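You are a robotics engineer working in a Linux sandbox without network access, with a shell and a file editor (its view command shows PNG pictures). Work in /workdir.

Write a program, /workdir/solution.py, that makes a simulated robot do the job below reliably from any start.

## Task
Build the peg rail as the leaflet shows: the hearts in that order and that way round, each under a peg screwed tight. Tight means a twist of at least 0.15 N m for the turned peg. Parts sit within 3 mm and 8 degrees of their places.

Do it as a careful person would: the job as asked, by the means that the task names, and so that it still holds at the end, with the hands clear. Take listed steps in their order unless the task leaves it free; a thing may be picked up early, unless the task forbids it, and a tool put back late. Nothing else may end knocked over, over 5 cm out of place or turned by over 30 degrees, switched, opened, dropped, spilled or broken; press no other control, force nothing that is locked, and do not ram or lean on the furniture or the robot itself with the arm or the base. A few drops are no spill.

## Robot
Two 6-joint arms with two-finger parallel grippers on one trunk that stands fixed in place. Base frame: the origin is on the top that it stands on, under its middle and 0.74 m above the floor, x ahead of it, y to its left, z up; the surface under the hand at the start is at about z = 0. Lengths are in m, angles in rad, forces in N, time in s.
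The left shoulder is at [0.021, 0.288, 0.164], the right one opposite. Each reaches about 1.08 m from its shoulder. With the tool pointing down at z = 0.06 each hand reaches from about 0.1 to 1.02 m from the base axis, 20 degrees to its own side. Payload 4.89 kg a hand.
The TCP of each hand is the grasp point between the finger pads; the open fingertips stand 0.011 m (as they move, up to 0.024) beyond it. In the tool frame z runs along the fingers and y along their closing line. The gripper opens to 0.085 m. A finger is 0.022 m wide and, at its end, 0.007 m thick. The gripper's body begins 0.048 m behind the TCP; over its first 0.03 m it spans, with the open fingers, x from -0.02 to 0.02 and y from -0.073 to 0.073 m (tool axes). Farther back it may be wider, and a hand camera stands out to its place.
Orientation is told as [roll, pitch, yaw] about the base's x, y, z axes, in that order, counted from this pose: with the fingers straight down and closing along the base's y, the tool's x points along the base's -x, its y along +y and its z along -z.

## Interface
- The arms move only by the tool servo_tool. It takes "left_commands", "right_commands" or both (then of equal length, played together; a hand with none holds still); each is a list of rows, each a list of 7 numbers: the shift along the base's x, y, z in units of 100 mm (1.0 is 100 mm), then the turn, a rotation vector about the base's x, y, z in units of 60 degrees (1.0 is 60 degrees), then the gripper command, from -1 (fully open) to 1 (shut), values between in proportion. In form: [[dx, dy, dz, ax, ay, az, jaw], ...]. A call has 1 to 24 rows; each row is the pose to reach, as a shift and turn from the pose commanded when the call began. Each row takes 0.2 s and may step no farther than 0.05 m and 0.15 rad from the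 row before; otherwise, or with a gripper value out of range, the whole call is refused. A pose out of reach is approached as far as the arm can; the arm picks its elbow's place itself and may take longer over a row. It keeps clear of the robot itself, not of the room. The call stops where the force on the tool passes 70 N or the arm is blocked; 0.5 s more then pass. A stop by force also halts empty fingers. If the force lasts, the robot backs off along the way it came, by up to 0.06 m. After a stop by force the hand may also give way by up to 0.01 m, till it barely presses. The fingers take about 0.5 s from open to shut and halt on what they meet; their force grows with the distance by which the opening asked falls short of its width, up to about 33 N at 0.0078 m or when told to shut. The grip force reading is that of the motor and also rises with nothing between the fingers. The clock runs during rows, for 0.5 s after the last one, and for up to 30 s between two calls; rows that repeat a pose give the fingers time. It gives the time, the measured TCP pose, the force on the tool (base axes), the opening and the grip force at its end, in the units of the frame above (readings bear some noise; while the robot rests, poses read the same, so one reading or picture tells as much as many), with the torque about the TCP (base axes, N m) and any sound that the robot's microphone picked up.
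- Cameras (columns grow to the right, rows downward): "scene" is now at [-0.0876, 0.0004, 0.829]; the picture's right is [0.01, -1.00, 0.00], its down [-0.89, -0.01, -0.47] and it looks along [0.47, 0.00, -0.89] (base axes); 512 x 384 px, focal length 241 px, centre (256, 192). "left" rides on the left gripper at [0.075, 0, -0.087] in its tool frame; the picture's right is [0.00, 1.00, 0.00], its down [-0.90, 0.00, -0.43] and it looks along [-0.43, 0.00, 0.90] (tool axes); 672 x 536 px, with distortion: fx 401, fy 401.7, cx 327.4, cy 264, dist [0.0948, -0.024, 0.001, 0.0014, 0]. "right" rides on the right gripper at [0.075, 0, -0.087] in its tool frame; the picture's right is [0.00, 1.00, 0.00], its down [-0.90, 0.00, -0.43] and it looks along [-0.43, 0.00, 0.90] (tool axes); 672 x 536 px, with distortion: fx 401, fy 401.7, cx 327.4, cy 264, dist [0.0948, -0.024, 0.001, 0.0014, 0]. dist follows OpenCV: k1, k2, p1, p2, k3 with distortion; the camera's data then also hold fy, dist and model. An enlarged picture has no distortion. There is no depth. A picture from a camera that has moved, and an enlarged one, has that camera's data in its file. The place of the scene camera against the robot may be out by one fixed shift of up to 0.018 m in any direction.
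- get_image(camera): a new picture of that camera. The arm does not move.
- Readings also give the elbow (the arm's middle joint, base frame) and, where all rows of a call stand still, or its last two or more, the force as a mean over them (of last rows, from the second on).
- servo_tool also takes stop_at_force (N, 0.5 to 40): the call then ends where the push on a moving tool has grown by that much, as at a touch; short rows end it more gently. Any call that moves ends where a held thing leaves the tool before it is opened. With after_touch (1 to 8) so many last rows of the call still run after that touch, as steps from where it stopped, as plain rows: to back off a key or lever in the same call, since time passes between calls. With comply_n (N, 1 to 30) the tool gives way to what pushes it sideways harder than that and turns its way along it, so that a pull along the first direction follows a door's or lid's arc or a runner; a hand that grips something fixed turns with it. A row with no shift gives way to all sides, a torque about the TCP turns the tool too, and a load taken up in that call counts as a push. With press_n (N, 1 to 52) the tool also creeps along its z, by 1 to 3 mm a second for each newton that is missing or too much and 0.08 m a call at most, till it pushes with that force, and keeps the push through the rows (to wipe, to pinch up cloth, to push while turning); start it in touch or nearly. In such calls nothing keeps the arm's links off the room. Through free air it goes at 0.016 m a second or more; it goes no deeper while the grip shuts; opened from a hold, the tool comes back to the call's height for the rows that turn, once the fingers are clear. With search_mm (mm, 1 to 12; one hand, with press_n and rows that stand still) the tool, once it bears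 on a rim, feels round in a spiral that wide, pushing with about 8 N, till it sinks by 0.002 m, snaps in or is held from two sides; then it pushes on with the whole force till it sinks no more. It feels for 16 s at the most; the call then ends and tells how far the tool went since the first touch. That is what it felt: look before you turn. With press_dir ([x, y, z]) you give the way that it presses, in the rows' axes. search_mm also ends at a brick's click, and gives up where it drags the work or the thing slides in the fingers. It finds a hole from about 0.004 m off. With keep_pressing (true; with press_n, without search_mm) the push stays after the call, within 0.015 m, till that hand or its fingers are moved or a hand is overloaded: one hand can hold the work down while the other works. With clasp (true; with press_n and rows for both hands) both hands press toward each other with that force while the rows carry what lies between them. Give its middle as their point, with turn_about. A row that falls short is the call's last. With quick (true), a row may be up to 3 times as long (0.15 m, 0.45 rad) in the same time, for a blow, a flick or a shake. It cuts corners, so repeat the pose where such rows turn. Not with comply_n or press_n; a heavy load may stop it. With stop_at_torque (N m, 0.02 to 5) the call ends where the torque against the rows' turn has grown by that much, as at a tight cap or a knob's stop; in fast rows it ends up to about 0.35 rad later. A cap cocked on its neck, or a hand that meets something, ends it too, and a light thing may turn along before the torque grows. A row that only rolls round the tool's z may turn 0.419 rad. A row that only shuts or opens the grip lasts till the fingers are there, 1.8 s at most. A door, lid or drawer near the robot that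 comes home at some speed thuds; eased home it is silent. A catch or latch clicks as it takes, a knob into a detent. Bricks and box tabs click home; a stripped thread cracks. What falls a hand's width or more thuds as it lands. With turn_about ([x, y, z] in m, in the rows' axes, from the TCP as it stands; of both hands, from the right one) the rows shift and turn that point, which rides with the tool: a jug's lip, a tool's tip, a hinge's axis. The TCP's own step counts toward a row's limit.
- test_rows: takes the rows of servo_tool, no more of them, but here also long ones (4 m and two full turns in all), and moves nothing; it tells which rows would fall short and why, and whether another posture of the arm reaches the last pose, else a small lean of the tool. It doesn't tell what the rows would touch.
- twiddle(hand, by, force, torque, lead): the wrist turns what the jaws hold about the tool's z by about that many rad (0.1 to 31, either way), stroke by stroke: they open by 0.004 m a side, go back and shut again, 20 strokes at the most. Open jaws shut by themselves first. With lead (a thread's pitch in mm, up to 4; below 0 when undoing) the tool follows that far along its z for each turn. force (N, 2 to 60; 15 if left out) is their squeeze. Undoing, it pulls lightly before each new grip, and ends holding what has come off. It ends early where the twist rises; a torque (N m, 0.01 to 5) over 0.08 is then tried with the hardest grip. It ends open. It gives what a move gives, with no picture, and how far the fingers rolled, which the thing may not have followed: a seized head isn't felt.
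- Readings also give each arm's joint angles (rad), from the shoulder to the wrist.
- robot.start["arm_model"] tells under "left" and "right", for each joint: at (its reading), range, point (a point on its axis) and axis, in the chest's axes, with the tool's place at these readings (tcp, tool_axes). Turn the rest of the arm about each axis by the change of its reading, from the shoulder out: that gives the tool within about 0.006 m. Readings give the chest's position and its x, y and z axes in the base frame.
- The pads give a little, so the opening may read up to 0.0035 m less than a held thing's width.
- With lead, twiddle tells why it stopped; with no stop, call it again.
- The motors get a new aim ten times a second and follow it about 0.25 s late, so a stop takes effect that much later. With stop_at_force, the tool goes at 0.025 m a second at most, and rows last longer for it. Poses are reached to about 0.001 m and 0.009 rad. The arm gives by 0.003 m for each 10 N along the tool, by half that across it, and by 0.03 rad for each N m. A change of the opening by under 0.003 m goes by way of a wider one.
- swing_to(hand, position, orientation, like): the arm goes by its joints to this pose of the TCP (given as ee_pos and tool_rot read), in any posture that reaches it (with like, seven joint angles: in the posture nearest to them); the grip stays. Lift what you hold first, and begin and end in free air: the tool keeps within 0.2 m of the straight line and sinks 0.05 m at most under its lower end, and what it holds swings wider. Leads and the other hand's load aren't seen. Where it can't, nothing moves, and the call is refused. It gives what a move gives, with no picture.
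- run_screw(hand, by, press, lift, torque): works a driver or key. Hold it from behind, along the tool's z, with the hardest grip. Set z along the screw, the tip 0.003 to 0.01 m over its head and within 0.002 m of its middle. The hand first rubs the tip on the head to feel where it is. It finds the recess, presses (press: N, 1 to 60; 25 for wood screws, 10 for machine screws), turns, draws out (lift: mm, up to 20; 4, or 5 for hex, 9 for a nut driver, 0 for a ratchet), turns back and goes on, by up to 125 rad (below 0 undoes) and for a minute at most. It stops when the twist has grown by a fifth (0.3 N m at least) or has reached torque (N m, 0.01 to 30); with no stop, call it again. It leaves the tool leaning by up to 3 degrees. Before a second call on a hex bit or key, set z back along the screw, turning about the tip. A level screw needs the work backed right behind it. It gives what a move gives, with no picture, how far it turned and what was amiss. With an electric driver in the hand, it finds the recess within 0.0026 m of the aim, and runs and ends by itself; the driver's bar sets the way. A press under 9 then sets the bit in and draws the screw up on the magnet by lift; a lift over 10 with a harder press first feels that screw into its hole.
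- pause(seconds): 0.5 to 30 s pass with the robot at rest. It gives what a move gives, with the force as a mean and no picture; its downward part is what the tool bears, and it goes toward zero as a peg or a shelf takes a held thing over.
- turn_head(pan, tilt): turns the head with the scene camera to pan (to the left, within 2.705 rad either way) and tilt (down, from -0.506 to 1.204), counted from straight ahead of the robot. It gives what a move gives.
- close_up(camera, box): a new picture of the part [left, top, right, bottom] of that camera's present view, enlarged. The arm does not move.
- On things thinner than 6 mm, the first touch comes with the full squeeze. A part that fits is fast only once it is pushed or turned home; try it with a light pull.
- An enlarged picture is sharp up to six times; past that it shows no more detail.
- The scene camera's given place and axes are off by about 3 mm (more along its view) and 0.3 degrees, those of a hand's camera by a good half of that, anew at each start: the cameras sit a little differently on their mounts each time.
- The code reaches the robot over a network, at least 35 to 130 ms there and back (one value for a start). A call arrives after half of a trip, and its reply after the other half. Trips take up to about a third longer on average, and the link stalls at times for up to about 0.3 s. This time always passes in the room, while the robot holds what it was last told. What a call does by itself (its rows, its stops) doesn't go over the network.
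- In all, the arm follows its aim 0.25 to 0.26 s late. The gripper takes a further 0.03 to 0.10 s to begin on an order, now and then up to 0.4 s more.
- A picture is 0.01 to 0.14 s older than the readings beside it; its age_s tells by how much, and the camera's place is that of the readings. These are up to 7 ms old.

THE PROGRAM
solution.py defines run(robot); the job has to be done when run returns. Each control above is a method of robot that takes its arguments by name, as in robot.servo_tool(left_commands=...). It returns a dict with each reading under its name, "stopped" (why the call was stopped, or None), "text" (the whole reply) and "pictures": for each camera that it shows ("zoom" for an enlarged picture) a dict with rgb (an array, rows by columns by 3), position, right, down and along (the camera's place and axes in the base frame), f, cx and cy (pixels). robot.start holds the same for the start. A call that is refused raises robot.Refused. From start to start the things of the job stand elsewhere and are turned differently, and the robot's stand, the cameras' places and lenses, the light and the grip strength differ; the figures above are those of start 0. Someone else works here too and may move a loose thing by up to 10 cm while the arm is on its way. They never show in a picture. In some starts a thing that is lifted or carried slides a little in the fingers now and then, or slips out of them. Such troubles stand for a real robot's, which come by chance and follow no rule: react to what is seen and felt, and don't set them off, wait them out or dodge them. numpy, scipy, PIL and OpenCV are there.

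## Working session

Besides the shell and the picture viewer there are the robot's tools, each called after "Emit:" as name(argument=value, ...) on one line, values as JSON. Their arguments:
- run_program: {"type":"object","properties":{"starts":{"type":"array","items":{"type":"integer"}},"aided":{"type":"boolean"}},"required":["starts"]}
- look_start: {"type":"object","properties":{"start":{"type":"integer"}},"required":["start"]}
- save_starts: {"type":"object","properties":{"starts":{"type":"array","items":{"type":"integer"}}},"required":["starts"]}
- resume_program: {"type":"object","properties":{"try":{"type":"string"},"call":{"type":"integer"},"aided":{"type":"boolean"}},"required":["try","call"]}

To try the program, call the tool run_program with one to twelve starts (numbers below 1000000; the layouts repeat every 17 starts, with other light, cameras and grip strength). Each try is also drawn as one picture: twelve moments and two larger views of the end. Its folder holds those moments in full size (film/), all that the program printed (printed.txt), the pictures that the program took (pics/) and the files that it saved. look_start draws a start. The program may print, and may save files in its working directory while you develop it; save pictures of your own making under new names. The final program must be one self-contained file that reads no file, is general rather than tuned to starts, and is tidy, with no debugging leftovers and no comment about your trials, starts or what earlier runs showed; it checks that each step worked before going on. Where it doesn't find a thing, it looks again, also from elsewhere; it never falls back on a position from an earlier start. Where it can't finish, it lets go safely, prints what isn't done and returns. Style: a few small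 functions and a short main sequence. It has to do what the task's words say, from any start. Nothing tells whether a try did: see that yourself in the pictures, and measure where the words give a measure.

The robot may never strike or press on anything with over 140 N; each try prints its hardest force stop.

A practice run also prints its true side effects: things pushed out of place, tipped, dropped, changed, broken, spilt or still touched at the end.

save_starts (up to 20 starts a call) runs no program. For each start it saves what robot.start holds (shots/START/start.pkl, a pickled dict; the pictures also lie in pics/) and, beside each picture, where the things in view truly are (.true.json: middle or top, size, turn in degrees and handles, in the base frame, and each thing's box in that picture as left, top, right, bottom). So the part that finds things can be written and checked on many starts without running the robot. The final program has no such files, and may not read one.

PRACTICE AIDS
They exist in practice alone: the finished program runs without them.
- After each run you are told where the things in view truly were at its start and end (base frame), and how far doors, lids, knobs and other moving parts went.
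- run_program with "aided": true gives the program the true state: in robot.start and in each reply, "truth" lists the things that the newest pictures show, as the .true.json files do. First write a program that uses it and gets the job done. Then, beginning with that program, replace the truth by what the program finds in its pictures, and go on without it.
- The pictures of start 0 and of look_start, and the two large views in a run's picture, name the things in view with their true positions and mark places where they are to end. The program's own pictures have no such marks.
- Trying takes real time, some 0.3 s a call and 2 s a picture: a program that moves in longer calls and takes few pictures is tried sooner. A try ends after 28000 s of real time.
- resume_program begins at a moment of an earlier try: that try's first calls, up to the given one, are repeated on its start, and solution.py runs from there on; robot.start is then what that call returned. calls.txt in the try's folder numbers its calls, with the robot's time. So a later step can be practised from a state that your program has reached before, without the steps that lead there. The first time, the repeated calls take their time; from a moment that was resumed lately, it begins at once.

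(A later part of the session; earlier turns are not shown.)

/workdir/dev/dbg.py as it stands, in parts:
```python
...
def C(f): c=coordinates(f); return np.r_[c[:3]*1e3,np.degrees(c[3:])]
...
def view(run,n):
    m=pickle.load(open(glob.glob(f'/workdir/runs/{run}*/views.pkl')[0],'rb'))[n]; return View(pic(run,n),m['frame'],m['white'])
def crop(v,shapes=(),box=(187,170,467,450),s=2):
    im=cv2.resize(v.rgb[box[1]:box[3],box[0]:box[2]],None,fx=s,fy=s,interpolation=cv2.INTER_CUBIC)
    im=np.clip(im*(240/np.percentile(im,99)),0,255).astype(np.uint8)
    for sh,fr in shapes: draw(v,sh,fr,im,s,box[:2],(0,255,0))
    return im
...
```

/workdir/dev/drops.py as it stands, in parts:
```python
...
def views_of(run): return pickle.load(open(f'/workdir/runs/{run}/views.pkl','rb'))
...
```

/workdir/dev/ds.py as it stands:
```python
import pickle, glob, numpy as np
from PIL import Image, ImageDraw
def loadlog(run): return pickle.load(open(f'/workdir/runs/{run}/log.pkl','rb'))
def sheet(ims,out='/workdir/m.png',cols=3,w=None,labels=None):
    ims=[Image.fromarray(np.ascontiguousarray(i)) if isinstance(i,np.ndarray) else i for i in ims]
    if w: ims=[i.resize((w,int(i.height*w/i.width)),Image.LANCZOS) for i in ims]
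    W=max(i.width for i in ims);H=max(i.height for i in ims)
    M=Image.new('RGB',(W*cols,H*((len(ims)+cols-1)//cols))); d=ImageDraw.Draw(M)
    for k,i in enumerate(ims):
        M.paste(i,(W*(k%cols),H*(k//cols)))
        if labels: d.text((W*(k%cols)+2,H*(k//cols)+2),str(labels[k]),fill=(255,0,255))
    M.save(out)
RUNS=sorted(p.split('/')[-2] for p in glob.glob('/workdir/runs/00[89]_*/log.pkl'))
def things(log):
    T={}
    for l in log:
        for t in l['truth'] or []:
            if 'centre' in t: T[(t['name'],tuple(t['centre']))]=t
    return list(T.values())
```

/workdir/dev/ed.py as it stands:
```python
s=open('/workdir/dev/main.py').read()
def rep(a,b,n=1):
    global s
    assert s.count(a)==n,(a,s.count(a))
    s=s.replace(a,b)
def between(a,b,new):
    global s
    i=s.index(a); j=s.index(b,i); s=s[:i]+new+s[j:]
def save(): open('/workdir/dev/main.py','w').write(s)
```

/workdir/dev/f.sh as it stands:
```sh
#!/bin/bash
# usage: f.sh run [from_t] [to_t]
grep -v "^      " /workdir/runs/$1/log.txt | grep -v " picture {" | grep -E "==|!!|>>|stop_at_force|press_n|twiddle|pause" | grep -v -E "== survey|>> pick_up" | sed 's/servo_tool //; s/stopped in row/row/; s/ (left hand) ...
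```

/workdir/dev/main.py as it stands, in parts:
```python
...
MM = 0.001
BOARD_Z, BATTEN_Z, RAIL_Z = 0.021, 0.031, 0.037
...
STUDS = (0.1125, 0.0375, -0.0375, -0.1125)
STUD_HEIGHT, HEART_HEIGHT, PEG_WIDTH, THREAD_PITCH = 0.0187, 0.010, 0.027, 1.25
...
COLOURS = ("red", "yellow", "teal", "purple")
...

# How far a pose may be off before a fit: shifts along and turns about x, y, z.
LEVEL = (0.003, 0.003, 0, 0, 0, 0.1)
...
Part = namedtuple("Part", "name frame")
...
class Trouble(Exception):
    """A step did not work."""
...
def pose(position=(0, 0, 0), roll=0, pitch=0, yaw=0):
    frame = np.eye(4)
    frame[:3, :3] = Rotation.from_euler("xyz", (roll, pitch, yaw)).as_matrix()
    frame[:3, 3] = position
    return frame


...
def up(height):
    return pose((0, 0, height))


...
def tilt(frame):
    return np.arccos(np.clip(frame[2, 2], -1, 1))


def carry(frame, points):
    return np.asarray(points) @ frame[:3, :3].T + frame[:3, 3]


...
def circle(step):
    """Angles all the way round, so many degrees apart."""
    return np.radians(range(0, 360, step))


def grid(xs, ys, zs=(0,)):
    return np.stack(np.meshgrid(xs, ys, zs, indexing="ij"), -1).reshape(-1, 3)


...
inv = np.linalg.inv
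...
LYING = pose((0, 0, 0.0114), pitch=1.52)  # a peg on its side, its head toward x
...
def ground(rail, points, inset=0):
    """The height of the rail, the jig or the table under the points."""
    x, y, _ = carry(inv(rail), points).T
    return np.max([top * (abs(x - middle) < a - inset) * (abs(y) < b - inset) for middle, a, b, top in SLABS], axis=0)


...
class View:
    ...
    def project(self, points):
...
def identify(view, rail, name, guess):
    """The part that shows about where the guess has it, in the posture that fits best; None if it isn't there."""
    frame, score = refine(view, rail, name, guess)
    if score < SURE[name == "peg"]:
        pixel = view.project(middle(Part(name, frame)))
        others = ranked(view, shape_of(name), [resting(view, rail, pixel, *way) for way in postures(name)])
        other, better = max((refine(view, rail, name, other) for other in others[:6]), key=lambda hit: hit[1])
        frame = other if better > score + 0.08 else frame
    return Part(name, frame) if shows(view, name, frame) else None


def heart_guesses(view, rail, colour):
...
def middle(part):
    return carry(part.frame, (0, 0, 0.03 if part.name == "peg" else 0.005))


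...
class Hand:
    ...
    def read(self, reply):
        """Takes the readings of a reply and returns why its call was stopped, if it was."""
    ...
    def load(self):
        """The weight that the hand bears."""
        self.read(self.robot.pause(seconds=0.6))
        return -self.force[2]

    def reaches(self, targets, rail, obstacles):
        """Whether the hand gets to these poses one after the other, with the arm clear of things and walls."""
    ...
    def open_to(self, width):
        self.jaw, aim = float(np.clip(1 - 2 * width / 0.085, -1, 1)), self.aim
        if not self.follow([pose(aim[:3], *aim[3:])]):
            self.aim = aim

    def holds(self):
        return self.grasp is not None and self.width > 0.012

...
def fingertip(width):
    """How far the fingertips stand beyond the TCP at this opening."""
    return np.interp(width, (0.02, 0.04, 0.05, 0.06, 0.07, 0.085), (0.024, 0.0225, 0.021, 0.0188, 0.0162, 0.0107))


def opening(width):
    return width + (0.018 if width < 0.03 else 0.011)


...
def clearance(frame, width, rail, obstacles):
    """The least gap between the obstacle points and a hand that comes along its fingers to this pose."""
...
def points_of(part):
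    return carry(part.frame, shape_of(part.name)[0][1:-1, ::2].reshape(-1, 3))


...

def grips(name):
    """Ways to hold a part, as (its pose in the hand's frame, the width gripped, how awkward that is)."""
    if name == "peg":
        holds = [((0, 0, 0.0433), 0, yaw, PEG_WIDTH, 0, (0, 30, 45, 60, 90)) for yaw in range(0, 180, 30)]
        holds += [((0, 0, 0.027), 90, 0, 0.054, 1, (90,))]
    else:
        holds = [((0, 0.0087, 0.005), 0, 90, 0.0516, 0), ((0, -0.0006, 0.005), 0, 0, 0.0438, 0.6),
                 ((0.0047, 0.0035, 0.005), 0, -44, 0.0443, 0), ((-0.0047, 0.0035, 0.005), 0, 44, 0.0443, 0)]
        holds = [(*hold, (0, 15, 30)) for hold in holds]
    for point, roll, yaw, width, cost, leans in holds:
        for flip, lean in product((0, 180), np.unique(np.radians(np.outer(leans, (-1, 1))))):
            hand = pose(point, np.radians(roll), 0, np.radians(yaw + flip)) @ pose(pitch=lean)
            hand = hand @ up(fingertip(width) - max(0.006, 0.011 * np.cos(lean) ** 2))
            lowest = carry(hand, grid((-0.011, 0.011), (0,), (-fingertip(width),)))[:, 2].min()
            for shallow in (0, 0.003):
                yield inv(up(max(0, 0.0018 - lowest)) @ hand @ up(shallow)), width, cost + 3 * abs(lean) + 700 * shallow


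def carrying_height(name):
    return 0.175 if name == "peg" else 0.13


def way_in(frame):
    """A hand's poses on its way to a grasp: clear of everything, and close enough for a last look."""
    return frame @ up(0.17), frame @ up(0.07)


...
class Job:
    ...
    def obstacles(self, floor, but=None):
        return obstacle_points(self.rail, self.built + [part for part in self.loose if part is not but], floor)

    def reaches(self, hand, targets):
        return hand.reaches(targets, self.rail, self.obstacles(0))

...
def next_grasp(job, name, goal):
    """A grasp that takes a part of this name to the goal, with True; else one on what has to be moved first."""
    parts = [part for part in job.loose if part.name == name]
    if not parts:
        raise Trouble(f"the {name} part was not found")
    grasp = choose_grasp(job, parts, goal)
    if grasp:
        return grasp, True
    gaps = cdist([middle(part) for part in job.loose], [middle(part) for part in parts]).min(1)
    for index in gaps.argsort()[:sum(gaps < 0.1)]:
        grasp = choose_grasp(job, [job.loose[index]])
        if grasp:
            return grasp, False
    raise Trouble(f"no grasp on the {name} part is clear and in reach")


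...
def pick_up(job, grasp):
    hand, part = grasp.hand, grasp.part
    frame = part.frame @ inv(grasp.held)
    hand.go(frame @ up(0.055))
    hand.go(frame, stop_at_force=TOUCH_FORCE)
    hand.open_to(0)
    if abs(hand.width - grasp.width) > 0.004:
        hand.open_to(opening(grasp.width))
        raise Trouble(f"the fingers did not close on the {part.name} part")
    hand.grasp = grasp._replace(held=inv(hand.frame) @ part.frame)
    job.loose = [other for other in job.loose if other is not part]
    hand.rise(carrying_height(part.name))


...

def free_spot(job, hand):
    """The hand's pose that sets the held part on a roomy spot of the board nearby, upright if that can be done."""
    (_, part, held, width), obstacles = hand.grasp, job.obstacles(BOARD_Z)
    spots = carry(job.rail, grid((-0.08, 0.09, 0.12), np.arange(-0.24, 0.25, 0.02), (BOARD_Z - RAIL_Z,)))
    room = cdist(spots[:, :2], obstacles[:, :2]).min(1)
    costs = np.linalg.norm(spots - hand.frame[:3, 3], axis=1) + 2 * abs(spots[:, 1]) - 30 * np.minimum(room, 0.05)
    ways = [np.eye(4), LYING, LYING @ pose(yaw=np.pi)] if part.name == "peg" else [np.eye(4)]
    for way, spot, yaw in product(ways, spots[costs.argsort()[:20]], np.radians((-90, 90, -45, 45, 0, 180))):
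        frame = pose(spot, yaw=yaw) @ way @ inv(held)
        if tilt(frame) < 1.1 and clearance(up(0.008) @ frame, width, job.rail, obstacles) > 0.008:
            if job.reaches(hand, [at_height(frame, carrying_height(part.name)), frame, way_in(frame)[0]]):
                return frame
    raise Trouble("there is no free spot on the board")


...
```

Emit:
run_program(starts=[23,24,25,26,27,28,29,30], aided=true)

```text
start 23: the program ran to its end; ended at 1145 s after 621 calls; force stops 0; side effects: none; picture: runs/020_start23/film.png
truly, at the start (base frame, m): red rail heart middle [0.324, -0.252, 0.026], turned -152.0 degrees; teal rail heart middle [0.424, 0.19, 0.026], turned -154.0 degrees; yellow rail heart middle [0.421, -0.301, 0.026], turned 68.0 degrees; purple rail heart middle [0.408, 0.088, 0.026], turned 124.0 degrees; turned peg middle [0.236, 0.31, 0.048], turned 146.0 degrees; turned peg middle [0.461, 0.002, 0.048], turned 69.0 degrees; turned peg middle [0.392, -0.089, 0.048], turned 177.0 degrees; turned peg middle [0.238, -0.095, 0.048], turned 23.0 degrees; peg rail leaflet middle [0.597, 0.035, 0.133], turned -90.0 degrees; thread spool middle [0.66, -0.515, 0.022], turned 90.0 degrees; rail jig board middle [0.35, 0.035, 0.016], turned -90.0 degrees; tea towel middle [0.357, -0.45, 0.021], its own corners [[0.47, -0.361, 0.014], [0.467, -0.447, 0.01], [0.261, -0.543, 0.001], [0.388, -0.409, 0.046]], 21% lying open; white rail middle [0.31, 0.035, 0.038], turned -90.0 degrees
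truly, at the end (base frame, m): red rail heart middle [0.309, 0.148, 0.042], turned -90.0 degrees; teal rail heart middle [0.309, 0.073, 0.042], turned -90.0 degrees; yellow rail heart middle [0.309, -0.002, 0.042], turned -90.0 degrees; purple rail heart middle [0.31, -0.077, 0.042], turned -90.0 degrees; turned peg middle [0.31, -0.002, 0.081], turned 168.0 degrees; turned peg middle [0.31, 0.073, 0.081], turned 51.0 degrees; turned peg middle [0.309, 0.148, 0.081], turned 48.0 degrees; turned peg middle [0.31, -0.077, 0.081], turned 45.0 degrees
solution.py:1093: UserWarning: Gimbal lock detected. Setting third angle to zero since it is not possible to uniquely determine all angles.
  _wrap("choose_grasp", lambda r, *a: ["NONE"] if r is None else [r.hand.side, r.part.name, r.width, "at", _c(r.part.frame @ inv(r.held)), "held", _c(r.held), "tests", _S["tests"]])
['red:2', 'teal:2', 'yellow:2', 'purple:2', 'peg:2', 'peg:2', 'peg:4', 'peg:4']
t 1144.5 pictures 101 tests 87 cpu 79

start 24: the program ran to its end; ended at 1143 s after 613 calls; force stops 0; side effects: none; picture: runs/020_start24/film.png
truly, at the start (base frame, m): red rail heart middle [0.253, -0.172, 0.026], turned 73.0 degrees; teal rail heart middle [0.401, 0.038, 0.026], turned 124.0 degrees; yellow rail heart middle [0.403, 0.196, 0.026], turned 90.0 degrees; purple rail heart middle [0.333, 0.41, 0.026], turned -138.0 degrees; turned peg middle [0.389, 0.3, 0.048], turned 174.0 degrees; turned peg middle [0.375, -0.21, 0.048], turned 42.0 degrees; turned peg middle [0.338, -0.071, 0.048], turned 94.0 degrees; peg rail leaflet middle [0.597, 0.135, 0.133], turned -90.0 degrees; tea towel middle [0.357, -0.35, 0.021], its own corners [[0.47, -0.261, 0.014], [0.467, -0.347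, 0.01], [0.261, -0.443, 0.001], [0.388, -0.309, 0.046]], 21% lying open
truly, at the end (base frame, m): red rail heart middle [0.309, 0.247, 0.042], turned -89.0 degrees; teal rail heart middle [0.309, 0.173, 0.042], turned -90.0 degrees; yellow rail heart middle [0.309, 0.097, 0.042], turned 93.0 degrees; purple rail heart middle [0.415, 0.049, 0.037], turned -144.0 degrees; turned peg middle [0.374, 0.278, 0.034], turned 124.0 degrees; turned peg middle [0.31, 0.172, 0.081], turned -177.0 degrees; turned peg middle [0.31, 0.247, 0.081], turned -144.0 degrees; turned peg middle [0.31, 0.097, 0.081], turned 21.0 degrees
['red:2', 'teal:2', 'yellow:3', 'purple:FAIL@578 no grasp on the purple part is clear and in reach', 'peg:2', 'peg:3', 'peg:3', 'peg:FAIL@1143 no grasp on the peg part is clear and in reach']
t 1143.0 pictures 100 tests 118 cpu 81

start 25: the program ran to its end; ended at 1406 s after 729 calls; force stops 0; side effects: none; picture: runs/020_start25/film.png
truly, at the start (base frame, m): red rail heart middle [0.393, -0.229, 0.026], turned 25.0 degrees; teal rail heart middle [0.416, 0.109, 0.026], turned -162.0 degrees; yellow rail heart middle [0.225, -0.144, 0.026], turned 175.0 degrees; purple rail heart middle [0.446, 0.375, 0.026], turned 176.0 degrees; turned peg middle [0.365, 0.248, 0.048], turned 120.0 degrees; turned peg middle [0.43, 0.211, 0.048], turned -79.0 degrees; turned peg middle [0.392, -0.056, 0.048], turned -60.0 degrees; turned peg middle [0.217, -0.063, 0.048], turned 80.0 degrees; peg rail leaflet middle [0.597, 0.035, 0.133], turned -90.0 degrees; thread spool middle [0.66, -0.515, 0.022], turned 90.0 degrees; rail jig board middle [0.35, 0.035, 0.016], turned -90.0 degrees; white rail middle [0.31, 0.035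, 0.038], turned -90.0 degrees; tea towel middle [0.357, -0.45, 0.021], its own corners [[0.47, -0.361, 0.014], [0.467, -0.447, 0.01], [0.261, -0.543, 0.001], [0.388, -0.409, 0.046]], 21% lying open; art brush middle [0.633, 0.584, 0.126], turned -152.0 degrees; blue sock middle [0.349, 0.495, 0.004], its own corners (two of the hem, then the upper outer ends) [[0.208, 0.532, 0.005], [0.341, 0.429, 0.005], [0.501, 0.502, 0.006], [0.474, 0.552, 0.007]], the middle of its top edge [0.321, 0.5, 0.001], 100% lying open; art brush middle [0.632, 0.602, 0.126], turned 159.0 degrees
truly, at the end (base frame, m): red rail heart middle [0.378, 0.008, 0.026], turned -146.0 degrees; teal rail heart middle [0.31, 0.072, 0.042], turned 90.0 degrees; yellow rail heart middle [0.309, -0.003, 0.042], turned 90.0 degrees; purple rail heart middle [0.309, -0.077, 0.042], turned -90.0 degrees; turned peg middle [0.31, 0.072, 0.081], turned -74.0 degrees; turned peg middle [0.31, -0.003, 0.081], turned 139.0 degrees; turned peg middle [0.31, -0.078, 0.081], turned -110.0 degrees; turned peg middle [0.31, 0.147, 0.081], turned -48.0 degrees; art brush middle [0.633, 0.584, 0.126], turned -152.0 degrees; art brush middle [0.632, 0.602, 0.126], turned 159.0 degrees
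solution.py:1093: UserWarning: Gimbal lock detected. Setting third angle to zero since it is not possible to uniquely determine all angles.
  _wrap("choose_grasp", lambda r, *a: ["NONE"] if r is None else [r.hand.side, r.part.name, r.width, "at", _c(r.part.frame @ inv(r.held)), "held", _c(r.held), "tests", _S["tests"]])
['red:FAIL@310 the peg part has to be moved first', 'teal:3', 'yellow:2', 'purple:2', 'peg:2', 'peg:2', 'peg:5', 'peg:5']
t 1406.3 pictures 120 tests 92 cpu 113

start 26: the program ran to its end; ended at 1034 s after 535 calls; force stops 0; side effects: none; picture: runs/020_start26/film.png
truly, at the start (base frame, m): red rail heart middle [0.414, -0.16, 0.026], turned 144.0 degrees; teal rail heart middle [0.441, 0.068, 0.026], turned 176.0 degrees; yellow rail heart middle [0.318, -0.129, 0.026], turned -63.0 degrees; purple rail heart middle [0.295, 0.343, 0.026], turned 32.0 degrees; turned peg middle [0.377, 0.24, 0.048], turned 68.0 degrees; turned peg middle [0.442, 0.153, 0.048], turned -177.0 degrees; turned peg middle [0.253, -0.065, 0.048], turned -116.0 degrees; turned peg middle [0.297, -0.192, 0.048], turned 68.0 degrees; peg rail leaflet middle [0.597, 0.135, 0.133], turned -90.0 degrees; thread spool middle [0.66, -0.415, 0.022], turned 90.0 degrees; rail jig board middle [0.35, 0.135, 0.016], turned -90.0 degrees; white rail middle [0.31, 0.135, 0.038], turned -90.0 degrees; tea towel middle [0.357, -0.35, 0.021], its own corners [[0.47, -0.261, 0.014], [0.467, -0.347, 0.01], [0.261, -0.443, 0.001], [0.388, -0.309, 0.046]], 21% lying open
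truly, at the end (base frame, m): red rail heart middle [0.31, 0.247, 0.042], turned -90.0 degrees; teal rail heart middle [0.31, 0.173, 0.042], turned -90.0 degrees; yellow rail heart middle [0.31, 0.098, 0.042], turned -90.0 degrees; purple rail heart middle [0.31, 0.023, 0.042], turned 90.0 degrees; turned peg middle [0.31, 0.022, 0.081], turned 116.0 degrees; turned peg middle [0.31, 0.247, 0.081], turned 50.0 degrees; turned peg middle [0.31, 0.172, 0.081], turned -159.0 degrees; turned peg middle [0.31, 0.097, 0.081], turned -39.0 degrees
['red:2', 'teal:2', 'yellow:2', 'purple:2', 'peg:2', 'peg:2', 'peg:2', 'peg:3']
t 1034.4 pictures 88 tests 58 cpu 67

start 27: the program ran to its end; ended at 905 s after 488 calls; force stops 0; side effects: none; picture: runs/020_start27/film.png
truly, at the start (base frame, m): red rail heart middle [0.419, -0.161, 0.026], turned -49.0 degrees; teal rail heart middle [0.45, 0.037, 0.026], turned -6.0 degrees; purple rail heart middle [0.342, 0.158, 0.026], turned 58.0 degrees; turned peg middle [0.354, 0.241, 0.048], turned -49.0 degrees; turned peg middle [0.236, 0.141, 0.048], turned 140.0 degrees; turned peg middle [0.443, -0.088, 0.048], turned 163.0 degrees; turned peg middle [0.362, -0.382, 0.048], turned -134.0 degrees; peg rail leaflet middle [0.597, -0.065, 0.133], turned -90.0 degrees; thread spool middle [0.66, -0.615, 0.022], turned 90.0 degrees; tea towel middle [0.357, -0.55, 0.021], its own corners [[0.47, -0.461, 0.014], [0.467, -0.547, 0.01], [0.261, -0.643, 0.001], [0.388, -0.509, 0.046]], 21% lying open; rail jig board middle [0.35, -0.065, 0.016], turned -90.0 degrees; white rail middle [0.31, -0.065, 0.038], turned -90.0 degrees
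truly, at the end (base frame, m): red rail heart middle [0.31, 0.046, 0.042], turned -91.0 degrees; teal rail heart middle [0.31, -0.029, 0.042], turned -90.0 degrees; yellow rail heart middle [0.31, -0.104, 0.042], turned 90.0 degrees; purple rail heart middle [0.31, -0.179, 0.042], turned -90.0 degrees; turned peg middle [0.31, -0.103, 0.081], turned -151.0 degrees; turned peg middle [0.31, -0.028, 0.081], turned 31.0 degrees; turned peg middle [0.31, 0.047, 0.081], turned 4.0 degrees; turned peg middle [0.31, -0.178, 0.081], turned 93.0 degrees; art brush middle [0.633, 0.484, 0.126], turned -152.0 degrees; art brush middle [0.643, 0.476, 0.125], turned -155.0 degrees; art brush middle [0.632, 0.502, 0.126], turned 159.0 degrees
['red:2', 'teal:2', 'yellow:2', 'purple:2', 'peg:2', 'peg:2', 'peg:2', 'peg:2']
t 905.4 pictures 83 tests 56 cpu 62

start 28: the program ran to its end; ended at 1314 s after 678 calls; force stops 1, the hardest at 70 N; side effects: none; picture: runs/020_start28/film.png
truly, at the start (base frame, m): red rail heart middle [0.223, 0.103, 0.026], turned 60.0 degrees; teal rail heart middle [0.346, 0.389, 0.026], turned 1.0 degrees; yellow rail heart middle [0.419, 0.1, 0.026], turned -172.0 degrees; purple rail heart middle [0.266, 0.383, 0.026], turned -52.0 degrees; turned peg middle [0.415, 0.194, 0.048], turned -107.0 degrees; turned peg middle [0.229, 0.178, 0.048], turned -52.0 degrees; turned peg middle [0.438, -0.199, 0.048], turned -148.0 degrees; turned peg middle [0.317, -0.078, 0.048], turned 31.0 degrees; peg rail leaflet middle [0.597, 0.135, 0.133], turned -90.0 degrees; tea towel middle [0.357, -0.35, 0.021], its own corners [[0.47, -0.261, 0.014], [0.467, -0.347, 0.01], [0.261, -0.443, 0.001], [0.388, -0.309, 0.046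]], 21% lying open; thread spool middle [0.66, -0.415, 0.022], turned 90.0 degrees; rail jig board middle [0.35, 0.135, 0.016], turned -90.0 degrees; white rail middle [0.31, 0.135, 0.038], turned -90.0 degrees
truly, at the end (base frame, m): red rail heart middle [0.309, 0.247, 0.042], turned -90.0 degrees; teal rail heart middle [0.309, 0.172, 0.042], turned -90.0 degrees; yellow rail heart middle [0.31, 0.097, 0.042], turned -89.0 degrees; purple rail heart middle [0.31, 0.022, 0.042], turned -89.0 degrees; turned peg middle [0.31, 0.172, 0.081], turned 134.0 degrees; turned peg middle [0.309, 0.247, 0.081], turned -158.0 degrees; turned peg middle [0.31, 0.097, 0.081], turned 41.0 degrees; turned peg middle [0.31, 0.022, 0.081], turned -104.0 degrees
solution.py:1093: UserWarning: Gimbal lock detected. Setting third angle to zero since it is not possible to uniquely determine all angles.
  _wrap("choose_grasp", lambda r, *a: ["NONE"] if r is None else [r.hand.side, r.part.name, r.width, "at", _c(r.part.frame @ inv(r.held)), "held", _c(r.held), "tests", _S["tests"]])
['red:2', 'teal:3', 'yellow:2', 'purple:2', 'peg:2', 'peg:2', 'peg:2', 'peg:4']
t 1314.3 pictures 119 tests 103 cpu 128

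start 29: the program ran to its end; ended at 1013 s after 548 calls; force stops 0; side effects: none; picture: runs/020_start29/film.png
truly, at the start (base frame, m): red rail heart middle [0.228, 0.084, 0.026], turned -1.0 degrees; teal rail heart middle [0.315, 0.283, 0.026], turned 177.0 degrees; yellow rail heart middle [0.233, -0.028, 0.026], turned 3.0 degrees; purple rail heart middle [0.416, 0.073, 0.026], turned -164.0 degrees; turned peg middle [0.432, 0.163, 0.048], turned 91.0 degrees; turned peg middle [0.244, 0.229, 0.048], turned -114.0 degrees; turned peg middle [0.351, -0.158, 0.048], turned 146.0 degrees; turned peg middle [0.24, -0.089, 0.048], turned 156.0 degrees; art brush middle [0.633, 0.584, 0.126], turned -152.0 degrees; art brush middle [0.632, 0.602, 0.126], turned 159.0 degrees; peg rail leaflet middle [0.597, 0.035, 0.133], turned -90.0 degrees; tall glass middle [0.652, 0.594, 0.075], turned 110.0 degrees; blue sock middle [0.349, 0.495, 0.004], its own corners (two of the hem, then the upper outer ends) [[0.208, 0.532, 0.005], [0.341, 0.429, 0.005], [0.501, 0.502, 0.006], [0.474, 0.552, 0.007]], the middle of its top edge [0.321, 0.5, 0.001], 100% lying open; tea towel middle [0.357, -0.45, 0.021], its own corners [[0.47, -0.361, 0.014], [0.467, -0.447, 0.01], [0.261, -0.543, 0.001], [0.388, -0.409, 0.046]], 21% lying open
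truly, at the end (base frame, m): red rail heart middle [0.309, 0.148, 0.042], turned 90.0 degrees; teal rail heart middle [0.309, 0.072, 0.042], turned -90.0 degrees; yellow rail heart middle [0.309, -0.003, 0.042], turned -90.0 degrees; purple rail heart middle [0.309, -0.078, 0.042], turned -90.0 degrees; turned peg middle [0.31, -0.078, 0.081], turned -121.0 degrees; turned peg middle [0.31, -0.003, 0.081], turned 164.0 degrees; turned peg middle [0.31, 0.147, 0.081], turned 49.0 degrees; turned peg middle [0.31, 0.072, 0.081], turned -60.0 degrees; art brush middle [0.633, 0.584, 0.126], turned -152.0 degrees; art brush middle [0.632, 0.602, 0.126], turned 159.0 degrees
solution.py:1093: UserWarning: Gimbal lock detected. Setting third angle to zero since it is not possible to uniquely determine all angles.
  _wrap("choose_grasp", lambda r, *a: ["NONE"] if r is None else [r.hand.side, r.part.name, r.width, "at", _c(r.part.frame @ inv(r.held)), "held", _c(r.held), "tests", _S["tests"]])
['red:2', 'teal:2', 'yellow:2', 'purple:2', 'peg:2', 'peg:2', 'peg:2', 'peg:4']
t 1013.0 pictures 96 tests 64 cpu 67

start 30: the program ran to its end; ended at 973 s after 529 calls; force stops 0; side effects: none; picture: runs/020_start30/film.png
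truly, at the start (base frame, m): red rail heart middle [0.391, -0.301, 0.026], turned 35.0 degrees; teal rail heart middle [0.439, 0.062, 0.026], turned -62.0 degrees; yellow rail heart middle [0.444, -0.071, 0.026], turned -116.0 degrees; purple rail heart middle [0.228, 0.315, 0.026], turned -126.0 degrees; turned peg middle [0.368, 0.356, 0.048], turned 154.0 degrees; turned peg middle [0.417, 0.168, 0.048], turned -31.0 degrees; turned peg middle [0.252, -0.21, 0.048], turned 74.0 degrees; turned peg middle [0.458, -0.268, 0.048], turned -169.0 degrees; peg rail leaflet middle [0.597, 0.035, 0.133], turned -90.0 degrees; thread spool middle [0.66, -0.515, 0.022], turned 90.0 degrees; rail jig board middle [0.35, 0.035, 0.016], turned -90.0 degrees; white rail middle [0.31, 0.035, 0.038], turned -90.0 degrees; tea towel middle [0.357, -0.45, 0.021], its own corners [[0.471, -0.361, 0.014], [0.468, -0.447, 0.01], [0.261, -0.543, 0.001], [0.388, -0.409, 0.046]], 21% lying open
truly, at the end (base frame, m): red rail heart middle [0.31, 0.147, 0.042], turned -90.0 degrees; teal rail heart middle [0.31, 0.072, 0.042], turned -90.0 degrees; yellow rail heart middle [0.31, -0.002, 0.042], turned -90.0 degrees; purple rail heart middle [0.31, -0.078, 0.042], turned -90.0 degrees; turned peg middle [0.31, -0.002, 0.081], turned -157.0 degrees; turned peg middle [0.31, 0.148, 0.081], turned -130.0 degrees; turned peg middle [0.311, -0.077, 0.081], turned 135.0 degrees; turned peg middle [0.31, 0.073, 0.081], turned 123.0 degrees; art brush middle [0.632, 0.584, 0.126], turned -152.0 degrees; art brush middle [0.643, 0.577, 0.125], turned -155.0 degrees; art brush middle [0.632, 0.602, 0.126], turned 159.0 degrees
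['red:3', 'teal:2', 'yellow:2', 'purple:2', 'peg:2', 'peg:2', 'peg:2', 'peg:3']
t 973.2 pictures 89 tests 66 cpu 66
```

```bash
cd /workdir; grep -n -E "70|force on the tool pass|blocked" runs/020_start28/log.txt | grep -i -E "stopped|block" | cut -c1-230 | head -5; echo; dev/f.sh 020_start25 100 312 | grep -E "!!|choose|free_spot|look_c" | cut -c1-175; echo; grep -h "!!" runs/020_*/log.txt | grep -v -E "DROP|dropped" | grep -E "set_heart|screw_peg" | cut -c13-90 | sed -E 's/(red|teal|yellow|purple)/X/; s/^[a-z_]* //' | sort | uniq -c | sort -rn
```

```text
131:[ 193.0] #95 servo_tool left 1  [342.2 389.3  47.2] [ 0.    0.   44.98] F [-1.13, -0.98, 4.31] w 0.0187 stopped in row 1 (left hand): the force on the tool passed its limit at 70 N (the readings 

[ 100.8] !! DROP red [334.9 48.7 130.7 0.11 0.29 75.92]
[ 103.3] !! lower_onto_stud the right hand was stopped: dropped
[ 103.3] !! set_heart the right hand was stopped: dropped
[ 122.7] == choose_grasp NONE (0.0s)
[ 122.7] == choose_grasp NONE (0.0s)
[ 122.7] == choose_grasp right peg 0.027 at [392.3 -55.9 76.77 0. 0. 121.04] held [ 0. -0. -55.77 0. 0. -120. ] tests 8 (0.4s)
[ 137.4] == look_closely peg [391.94 -56. 21. 0. 0. 2.46] change [-0.36 -0.1 0. ] 0.025 (0.1s)
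[ 144.5] !! set_heart the peg part has to be moved first
[ 144.5] == free_spot [429.75 -65.05 77.29 -0.07 0.3 31.59] part [429.47 -65.39 21. 0. 0. -90. ] (0.0s)
[ 173.9] == choose_grasp NONE (0.0s)
[ 173.9] == choose_grasp NONE (0.0s)
[ 173.9] == choose_grasp right peg 0.027 at [430.37 -65.01 76.77 0. 0. -0.06] held [ 0. 0. -55.77 0. 0. 0. ] tests 12 (0.5s)
[ 185.7] == look_closely peg [429.53 -64.8 21. 0. 0. 0.86] change [-0.83 0.21 0. ] 0.016 (0.1s)
[ 192.8] !! set_heart the peg part has to be moved first
[ 192.8] == free_spot [429.62 -65.78 77.06 -0.2 0.74 -88.8 ] part [429.47 -65.39 21. 0. 0. -90. ] (0.0s)
[ 223.2] == choose_grasp NONE (0.0s)
[ 223.2] == choose_grasp NONE (0.0s)
[ 223.2] == choose_grasp right peg 0.027 at [429.46 -65.17 76.77 0. 0. -0.19] held [ 0. 0. -55.77 0. 0. 0. ] tests 16 (0.5s)
[ 234.7] == look_closely peg [428.97 -65.23 21. 0. 0. 1.04] change [-0.49 -0.06 0. ] 0.021 (0.1s)
[ 241.8] !! set_heart the peg part has to be moved first
[ 241.8] == free_spot [429.64 -65.55 77.58 -0.15 1. -90.09] part [429.47 -65.39 21. 0. 0. -90. ] (0.0s)
[ 272.2] == choose_grasp NONE (0.0s)
[ 272.2] == choose_grasp NONE (0.0s)
[ 272.2] == choose_grasp right peg 0.027 at [429.87 -65.65 76.77 0. 0. -0.45] held [ 0. 0. -55.77 0. 0. 0. ] tests 20 (0.4s)
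[ 284.6] == look_closely peg [429.46 -65.99 21. 0. 0. -1.73] change [-0.41 -0.34 0. ] 0.022 (0.1s)
[ 292.2] !! set_heart the peg part has to be moved first
[ 292.2] == free_spot [429.5 -66.32 77.53 0.32 0.3 -89.83] part [429.47 -65.39 21. 0. 0. -90. ] (0.0s)

     25 the peg part has to be moved first
      5 no grasp on the peg part is clear and in reach
      4 no grasp on the X part is clear and in reach
      3 the peg part is no longer where it was
      3 the fingers did not close on the X part
      1 the X heart did not go down on its stud
```

```bash
cd /workdir; sed -n 116,140p runs/020_start28/log.txt | grep -v "^      " | cut -c1-330; grep -A9 "== survey" runs/020_start25/log.txt | grep " red " | head -4; grep -A9 "== survey" runs/020_start24/log.txt | grep -E " purple " | sed -n '6,12p'; grep -A3 "== survey" runs/020_start24/log.txt | tail -3; cd dev; python3 - <<'E'
from drops import *
ims=[]
for run,c,k in (('020_start25',(0.378,0.008,0.026),3),('020_start24',(0.415,0.049,0.037),-30),('020_start24',(0.374,0.278,0.034),-2),('020_start29',(0.309,0.148,0.042),20)):
    V=views_of(run); ns=[n for n in sorted(V) if V[n]['hand'][2,3]>0.34]
    for n in ns[k:][:2]:
        v=view(run,n); p=v.project(np.array(c)); u,w=np.clip(p,(70,70),(602,466)).astype(int)
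        ims.append(crop(v,box=(u-70,w-70,u+70,w+70),s=2))
sheet(ims,cols=4)
E
```

```text
[ 178.3] == choose_grasp left teal 0.0443 at [341.96 392.41  44.66   0.     0.    44.79] held [  0.95  -5.78 -23.65   0.     0.   -44.  ] tests 11 (0.4s)
[ 182.5] #89 servo_tool left 1  [510.2 516.5 479.4] [ 0.11 -0.11  0.17] F [0.08, -0.02, -0.26] w 0.0553  
[ 185.9] #90 servo_tool left 14  [340.8 393.2 214.3] [ 0.    0.   44.52] F [0.3, 0.2, -1.0] w 0.0553  
[ 187.7] #91 servo_tool left 6  [341.5 393.3 114.3] [ 0.    0.   44.52] F [-0.6, -0.1, -0.3] w 0.0553  
[ 187.7] #92 picture {'camera': 'left'}
[ 187.7] == look_closely teal [345.77 389.09  21.     0.     0.     0.91] change [-0.93  0.12  0.  ] 0.002 (0.1s)
[ 187.7] >> pick_up
[ 189.1] #93 servo_tool left 3  [341.6 392.  100.2] [ 0.    0.   44.98] F [-0.3, -0.1, 0.4] w 0.0553  
[ 192.0] #94 servo_tool left 4 {'stop_at_force': 5} [342.1 389.4  42.8] [ 0.    0.   44.98] F [-1.2, 0.2, 0.3] w 0.0553  
[ 193.0] #95 servo_tool left 1  [342.2 389.3  47.2] [ 0.    0.   44.98] F [-1.13, -0.98, 4.31] w 0.0187 stopped in row 1 (left hand): the force on the tool passed its limit at 70 N (the readings 
[ 194.6] #96 servo_tool left 1  [342.  389.4  45.2] [ 0.    0.   44.98] F [0.14, 0.07, 0.03] w 0.0556  
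[ 194.6] !! pick_up the fingers did not close on the teal part
[ 194.6] !! set_heart the fingers did not close on the teal part
[ 196.8] #97 servo_tool left 8  [341.4 390.7 197.6] [ 0.    0.   44.98] F [-1.1, 0.1, 0.1] w 0.0556  
[ 200.2] #98 servo_tool left 14  [509.7 513.6 478.5] [0.   0.23 0.11] F [0.5, 1.2, 0.1] w 0.0556  
[ 200.2] >> set_heart
[ 203.5] #100 servo_tool left 13  [323.9 313.9 348.4] [0.   0.11 0.17] F [-0.2, 0.4, 0.4] w 0.0556  
[ 203.5] #101 picture {'camera': 'left'}
[ 206.8] #102 servo_tool left 13  [509.9 512.5 480. ] [-0.11 -0.29  0.11] F [-0.2, 0.4, -0.2] w 0.0556  
      red [ 393.1  -228.64   21.      0.      0.     24.78] 
[  73.2] == choose_grasp right red 0.0443 at [ 395.9  -223.49   44.66    0.      0.    160.78] held [   0.95    5.78  -23.65    0.      0.   -136.  ] tests 5 (0.4s)
      red [ 385.86   -7.03   43.48  -88.38    1.41 -166.27] 
      red [ 386.47   -7.43   43.31  -88.35    0.1  -167.27] 
      purple [ 333.53  410.2    21.      0.      0.   -138.5 ] 
      purple [ 333.1   410.05   21.      0.      0.   -138.67] 
      purple [ 333.23  409.79   21.      0.      0.   -138.31] 
[ 477.2] == choose_grasp left purple 0.0443 at [339.07 410.3   44.66   0.     0.   -94.31] held [  0.95  -5.78 -23.65   0.     0.   -44.  ] tests 27 (0.3s)
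      purple [410.32  55.45  42.19  86.7  -45.06  37.7 ] 
[ 525.1] !! set_heart no grasp on the purple part is clear and in reach
      purple [410.02  56.02  42.81  86.37 -45.2   37.93] 
      peg [ 398.25  293.18   32.4    -0.     87.09 -147.26] (2.8s)
[1143.0] == choose_grasp NONE (0.0s)
[1143.0] == choose_grasp NONE (0.1s)
```

View /workdir/m.png

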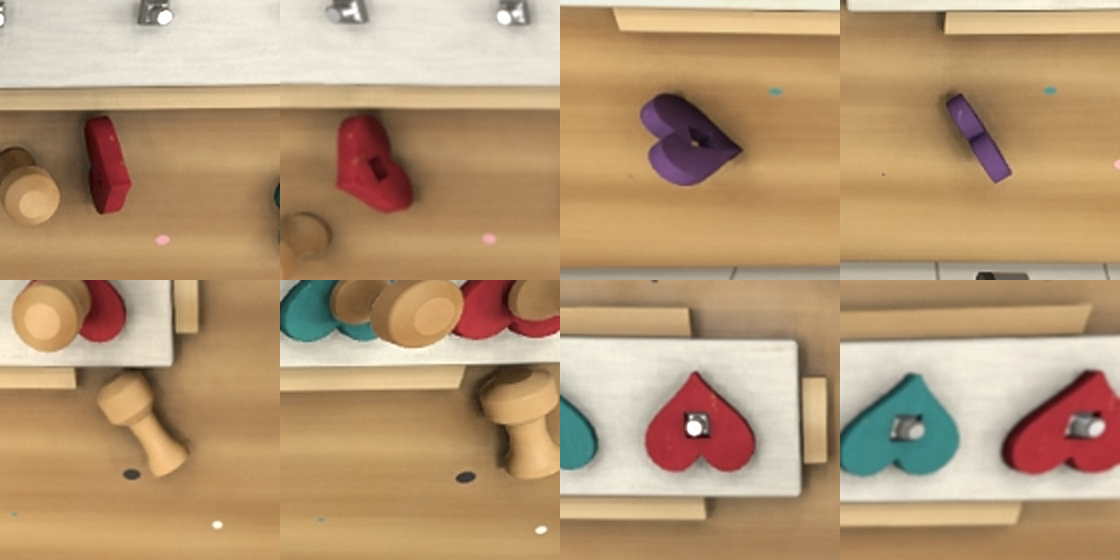

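```bash
cd /workdir/dev; cat > t_acc.py <<'E'
import re,glob,sys,numpy as np
np.set_printoptions(precision=1,suppress=True,linewidth=200)
out=[]
for f in sorted(sum([glob.glob(f'/workdir/runs/{p}*/log.txt') for p in sys.argv[1:]],[])):
    L=open(f).read().split('\n')
    for i,l in enumerate(L):
        if '>> pick_up' in l and 'stop_at_force' in L[i+2] and 'TOUCH' not in L[i+2]:
            g=lambda l:[np.array(x.split(),float) for x in re.findall(r'\[([-\d. e]+)\]',l[9:])[:2]]
            (p,r),(q,r2)=g(L[i+1]),g(L[i+2])
            if abs(r[:2]).max()<2: out.append((f.split('/')[3],L[i+2][:14],q,q-p+(0,0,55),L[i+2].split()[4 if L[i+2][1]==' ' else 3]))
E=np.array([o[3] for o in out]); print(len(E),E.mean(0),E.std(0).round(2))
for o in sorted(out,key=lambda o:-np.abs(o[3]).max())[:12]: print(*o)
E
python3 t_acc.py 018_ 020_; sed -n 92,96p /workdir/runs/020_start28/calls.txt
```

```text
191 [-0.   0.1  0. ] [1.  1.  1.1]
018_start37 [ 155.1] #78 s [400.3  46.8  44. ] [-4.1 -0.6 -0.3] left
020_start29 [ 975.4] #526  [429.2  -7.5  74.3] [-0.6 -0.4 -3.7] left
020_start27 [ 552.4] #288  [440.8 -87.   74.2] [-0.2  0.  -3.4] right
020_start24 [ 661.5] #329  [ 371.8 -211.9   77.6] [-3.3 -0.5  0.9] right
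020_start27 [ 227.8] #120  [311.4 -21.4  61.4] [-3.2  1.7  0.4] right
018_start36 [ 815.5] #295  [228.7 186.5  77.8] [0.4 3.  0.7] left
020_start28 [ 866.8] #450  [ 438.9 -198.4   74.9] [ 0.2 -0.8 -2.9] right
018_start32 [ 779.5] #276  [386.6  -0.2  79.3] [ 0.6 -1.   2.9] left
020_start30 [ 326.3] #170  [447.3 -77.5  45.2] [ 2.8 -1.9  0. ] right
020_start30 [ 232.9] #116  [441.4  66.5  44. ] [-0.5 -2.8 -1.9] left
020_start30 [ 766.2] #416  [344.9 211.6  77.9] [1.4 2.8 0.4] left
020_start30 [ 938.7] #508  [432.4  -5.4  79.3] [1.6 0.3 2.7] right
92 187.8 s get_image
93 189.1 s servo_tool
94 192.0 s servo_tool
95 193.0 s servo_tool
96 194.6 s servo_tool
```

```bash
cd /workdir/dev; python3 - <<'E'
exec(open('ed.py').read())
between("def grips(name):","def carrying_height(name):",'''def grips(name):
    """Ways to hold a part, as (its pose in the hand's frame, the width gripped, how awkward that is)."""
    for point, turn, width, cost, leans in PEG_HOLDS if name == "peg" else HEART_HOLDS:
        for flip, lean in product((0, np.pi), np.unique(np.radians(np.outer(leans, (-1, 1))))):
            hand = pose(np.multiply(point, MM), *np.radians(turn)) @ pose(pitch=lean, yaw=flip)
            hand = hand @ up(fingertip(width) - max(0.006, 0.011 * np.cos(lean) ** 2))
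            lowest = carry(hand, grid((-0.011, 0.011), (0,), (-fingertip(width),)))[:, 2].min()
            hand = up(max(0, 0.0018 - lowest)) @ hand
            yield inv(hand), width, cost + 3 * abs(lean)
            yield inv(hand @ up(0.003)), width, cost + 3 * abs(lean) + 2


''')
rep('''# How far a pose may be off before a fit''','''# Where the fingers can close on a part: place in mm, turn in degrees, width, awkwardness, leans in degrees.
HEART_HOLDS = [((0, 8.7, 5), (0, 0, 90), 0.0516, 0, (0, 15, 30, 45)),
               ((4.7, 3.5, 5), (0, 0, -44), 0.0443, 0, (0, 15, 30, 45)),
               ((-4.7, 3.5, 5), (0, 0, 44), 0.0443, 0, (0, 15, 30, 45)),
               ((0, -0.6, 5), (0, 0, 0), 0.0438, 0.6, (0, 15, 30))]
PEG_HOLDS = [*[((0, 0, 43.3), (0, 0, yaw), PEG_WIDTH, 0, (0, 30, 45, 60, 90)) for yaw in range(0, 180, 30)],
             ((0, 0, 21), (0, 0, 0), 0.0173, 0.5, (90,)),
             ((0, 0, 27), (90, 0, 0), 0.054, 1, (90,))]

# How far a pose may be off before a fit''')
rep('''    hand.open_to(0)
    if abs(hand.width - grasp.width) > 0.004:
        hand.open_to(opening(grasp.width))
        raise Trouble(f"the fingers did not close on the {part.name} part")
    hand.grasp = grasp._replace(held=inv(hand.frame) @ part.frame)
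''','''    hand.open_to(grasp.width - 0.008)  # empty fingers that shut all the way would reach down to the board
    if abs(hand.width - grasp.width) > 0.004:
        hand.open_to(opening(grasp.width))
        raise Trouble(f"the fingers did not close on the {part.name} part")
    hand.open_to(0)
    hand.grasp = grasp._replace(held=inv(hand.frame) @ part.frame)
''')
rep("gaps.argsort()[:sum(gaps < 0.1)]","gaps.argsort()[:sum(gaps < 0.08)]")
rep("30 * np.minimum(room, 0.05)","30 * np.minimum(room, 0.07)")
save()
E
cat > t_gr.py <<'E'
from dbg import *
import warnings
class R:
    def __init__(s,st): s.start=st
    def test_rows(s,**k): return {'text':''}
def mk(y0):
    job=Job(R(pickle.load(open('/workdir/shots/7/start.pkl','rb')))); job.rail=pose((0.31,y0,RAIL_Z)); return job
def P(n,*c): return Part(n,pose(np.array(c[:3])/1e3,*np.radians(c[3:])))
def built(job,h,p): job.built=[Part(c,job.rail@pose((0,y,0),yaw=-np.pi/2)) for c,y in zip(COLOURS[:h],STUDS)]+[Part('peg',job.rail@pose((0,y,0.01))) for y in STUDS[:p]]
def trial(job,part,say=True):
    job.loose=[part]
    try: g,d=next_grasp(job,part.name,job.rail@pose((0,STUDS[3],0.01*(part.name=='peg')),yaw=-np.pi/2))
    except Trouble as e:
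        if say: print(e)
        return 'N'
    if say: print(g.hand.side,g.width,C(part.frame@inv(g.held)),'lean',np.degrees(tilt(g.held)).round(),d)
    if d: return 'D'
    g.hand.grasp=g; job.loose=[]
    try: f=free_spot(job,g.hand)
    except Trouble: return 'S'
    if say: print('   set',C(f),C(f@g.held))
    return 'U' if tilt(f@g.held)<0.1 else 'L'
if __name__=='__main__':
    warnings.simplefilter('ignore')
    j=mk(0.035); trial(j,P('red',385.86,-7.03,43.48,-88.38,1.41,-166.27))
    j=mk(0.135); built(j,3,0); trial(j,P('purple',410.32,55.45,42.19,86.7,-45.06,37.7))
    j=mk(0.135); built(j,4,3); trial(j,P('peg',398.25,293.18,32.4,0,87.09,-147.26))
    for x in (-0.085,-0.063,0.063,0.085,0.12,0.16):
        o=''
        for yaw in circle(30):
            j=mk(0.035); built(j,4,3); fr=j.rail@pose((x,0.02,BOARD_Z-RAIL_Z),yaw=yaw)@pose((-0.027,0,0))@LYING
            pts=points_of(Part('peg',fr)); o+=trial(j,Part('peg',fr),False) if (pts[:,2]>ground(j.rail,pts)-0.001).all() else '-'
        print(x,o)
E
python3 t_gr.py
```

```text
no grasp on the red part is clear and in reach
no grasp on the purple part is clear and in reach
left 0.0173 [381.38 282.33  51.44   0.     2.91  32.74] lean 90.0 False
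   set [430.   -25.06  51.44   0.     2.91  90.  ] [430.    -5.    32.4   -0.    87.09 -90.  ]
-0.085 LLLLUUUUULLL
-0.063 ---L-----L--
0.063 ---L-----L--
0.085 LLULLLLLLLUL
0.12 LLLUULLLLULL
0.16 LLLLUUUUULLL
```

```bash
cd /workdir/dev; python3 - <<'E'
from t_gr import *
j=mk(0.135); built(j,3,0); p=P('purple',410.32,55.45,42.19,86.7,-45.06,37.7); j.loose=[p]
print(points_of(p)[:,2].min())
ob=j.obstacles(points_of(p)[:,2].min(),but=p)
for held,w,c in grips('purple'):
    f=p.frame@inv(held)
    if tilt(f)<1.1:
        tips=carry(f,grid((-0.011,0.011),(-w/2-0.012,w/2+0.012),(-fingertip(w),)))
        print(w,C(f),round(c,1),clearance(f,w,j.rail,ob).__round__(4),tips[:,2].min().round(4),[j.reaches(h,[way_in(f)[0],f]) for h in j.hands])
E
```

```text
0.025711224737978502
0.0516 [412.98  28.38  56.61 -53.31 -28.03 159.94] 2.4 0 0.0138 [False, True]
0.0516 [412.94  25.83  58.19 -53.31 -28.03 159.94] 4.4 0 0.0154 [False, True]
0.0516 [412.98  28.38  56.61  53.31  28.03 -20.06] 2.4 0 0.0138 [True, True]
0.0516 [412.94  25.83  58.19  53.31  28.03 -20.06] 4.4 0 0.0154 [True, True]
0.0443 [420.71  30.98  49.19   1.67 -57.66 123.92] 1.6 0 0.0277 [False, False]
0.0443 [422.19  28.93  50.8    1.67 -57.66 123.92] 3.6 0 0.0293 [False, False]
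0.0443 [419.97  32.14  53.55   1.21 -42.66 124.5 ] 2.4 0.0 0.0295 [False, False]
0.0443 [421.17  30.5   55.76   1.21 -42.66 124.5 ] 4.4 0.0 0.0317 [False, False]
0.0443 [419.97  32.14  53.55  -1.21  42.66 -55.5 ] 2.4 0.011 0.0295 [False, False]
0.0443 [421.17  30.5   55.76  -1.21  42.66 -55.5 ] 4.4 0.011 0.0317 [False, False]
0.0443 [420.71  30.98  49.19  -1.67  57.66 -56.08] 1.6 0.0 0.0277 [False, False]
0.0443 [422.19  28.93  50.8   -1.67  57.66 -56.08] 3.6 0.0 0.0293 [False, False]
```

```bash
cd /workdir/dev; python3 - <<'E'
exec(open('ed.py').read())
rep('''        frame = other if better > score + 0.08 else frame
''','''        frame = other if better > score + 0.08 else frame
    if name != "peg" and tilt(frame) > 1.2 and frame[:3, 2] @ (rail - frame)[:3, 3] < 0:
        frame = frame @ pose((0, 0, HEART_HEIGHT), pitch=np.pi)  # a heart on edge is taken from the roomier side
''')
save()
E
python3 - <<'E'
from t_gr import *
warnings.simplefilter('ignore')
F=pose((0, 0, HEART_HEIGHT), pitch=np.pi)
for name,post in (('lobes',pose((0,0,0.02155),roll=-np.pi/2)),('side',pose((0,0,0.0162))@pose(roll=np.pi/2)@pose(yaw=np.radians(-46)))):
  for x in (-0.085,0.08,0.12):
    o=''
    for yaw in circle(30):
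        j=mk(0.035); built(j,3,0); fr=j.rail@pose((x,0.02,BOARD_Z-RAIL_Z),yaw=yaw)@post
        fr=up(0.0212-points_of(Part('red',fr))[:,2].min())@fr
        if fr[:3,2]@(j.rail-fr)[:3,3]<0: fr=fr@F
        o+=trial(j,Part('red',fr),False)
    print(name,x,o)
E
```

```text
lobes -0.085 NNNUNNNNNNNN
lobes 0.08 NNNNNNNNNNNN
lobes 0.12 UUUUUUUUUUUU
side -0.085 NNNNNNNNNUUN
side 0.08 NNNUNNNNNNNN
side 0.12 UUUUUUUUUUUU
```

```bash
cd /workdir/dev; python3 - <<'E'
exec(open('ed.py').read())
rep('''               ((0, -0.6, 5), (0, 0, 0), 0.0438, 0.6, (0, 15, 30))]
''','''               ((0, -0.6, 5), (0, 0, 0), 0.0438, 0.6, (0, 15, 30)),
               ((0, 0, 5), (90, 0, 0), HEART_HEIGHT, 5, (0, 135))]
''')
rep("self.grasp is not None and self.width > 0.012","self.grasp is not None and self.width > 0.005")
rep('''    ways = [np.eye(4), LYING, LYING @ pose(yaw=np.pi)] if part.name == "peg" else [np.eye(4)]
    for way, spot, yaw in product(ways, spots[costs.argsort()[:20]], np.radians((-90, 90, -45, 45, 0, 180))):
''','''    yaws = np.radians((-90, 90, -45, 45, 0, 180))
    for way, spot, yaw in product((np.eye(4), as_it_lay(part)), spots[costs.argsort()[:20]], yaws):
''')
rep('''def free_spot(job, hand):''','''def as_it_lay(part):
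    """The part's posture on the ground at the origin, its axis leaning toward x."""
    frame = pose(yaw=-np.arctan2(part.frame[1, 2], part.frame[0, 2])) @ pose(-middle(part)) @ part.frame
    return up(-points_of(Part(part.name, frame))[:, 2].min()) @ frame


def free_spot(job, hand):''')
save()
E
python3 t_gr.py; python3 - <<'E'
from t_gr import *
warnings.simplefilter('ignore')
F=pose((0, 0, HEART_HEIGHT), pitch=np.pi)
for name,post in (('lobes',pose((0,0,0.02155),roll=-np.pi/2)),('side',pose((0,0,0.0162))@pose(roll=np.pi/2)@pose(yaw=np.radians(-46)))):
  for x in (-0.085,0.08,0.12):
    o=''
    for yaw in circle(30):
        j=mk(0.035); built(j,3,0); fr=j.rail@pose((x,0.02,BOARD_Z-RAIL_Z),yaw=yaw)@post
        fr=up(0.0212-points_of(Part('red',fr))[:,2].min())@fr
        if fr[:3,2]@(j.rail-fr)[:3,3]<0: fr=fr@F
        o+=trial(j,Part('red',fr),False)
    print(name,x,o)
E
```

```text
right 0.01 [386.65 -11.6   56.61  -1.62  -1.41  13.73] lean 90.0 False
   set [429.68  -4.63  55.99  -1.62  -1.41   0.04] [ 430.     -0.     42.86  -88.38    1.41 -179.96]
left 0.01 [412.76  51.95  60.38  -2.33  -0.11  35.37] lean 90.0 False
   set [429.97  -4.27  55.67  -2.33  -0.11   0.  ] [430.    -0.    37.48  86.7  -45.06   2.34]
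left 0.0173 [381.38 282.33  51.44   0.     2.91  32.74] lean 90.0 False
   set [430.     4.9   51.45   0.     2.91  90.  ] [430.    24.96  32.4   -0.    87.09 -90.  ]
-0.085 LLLLUUUUULLL
-0.063 ---L-----L--
0.063 ---L-----L--
0.085 LLULLLLLLLUL
0.12 LLLUULLLLULL
0.16 LLLLUUUUULLL
lobes -0.085 LLLLLLLLLLLL
lobes 0.08 LLLLLLLLLLLL
lobes 0.12 UUUULUUUUUUU
side -0.085 LLLLLLLLLUUL
side 0.08 LLLULLLLLLLL
side 0.12 UUUUUUUUUUUU
```

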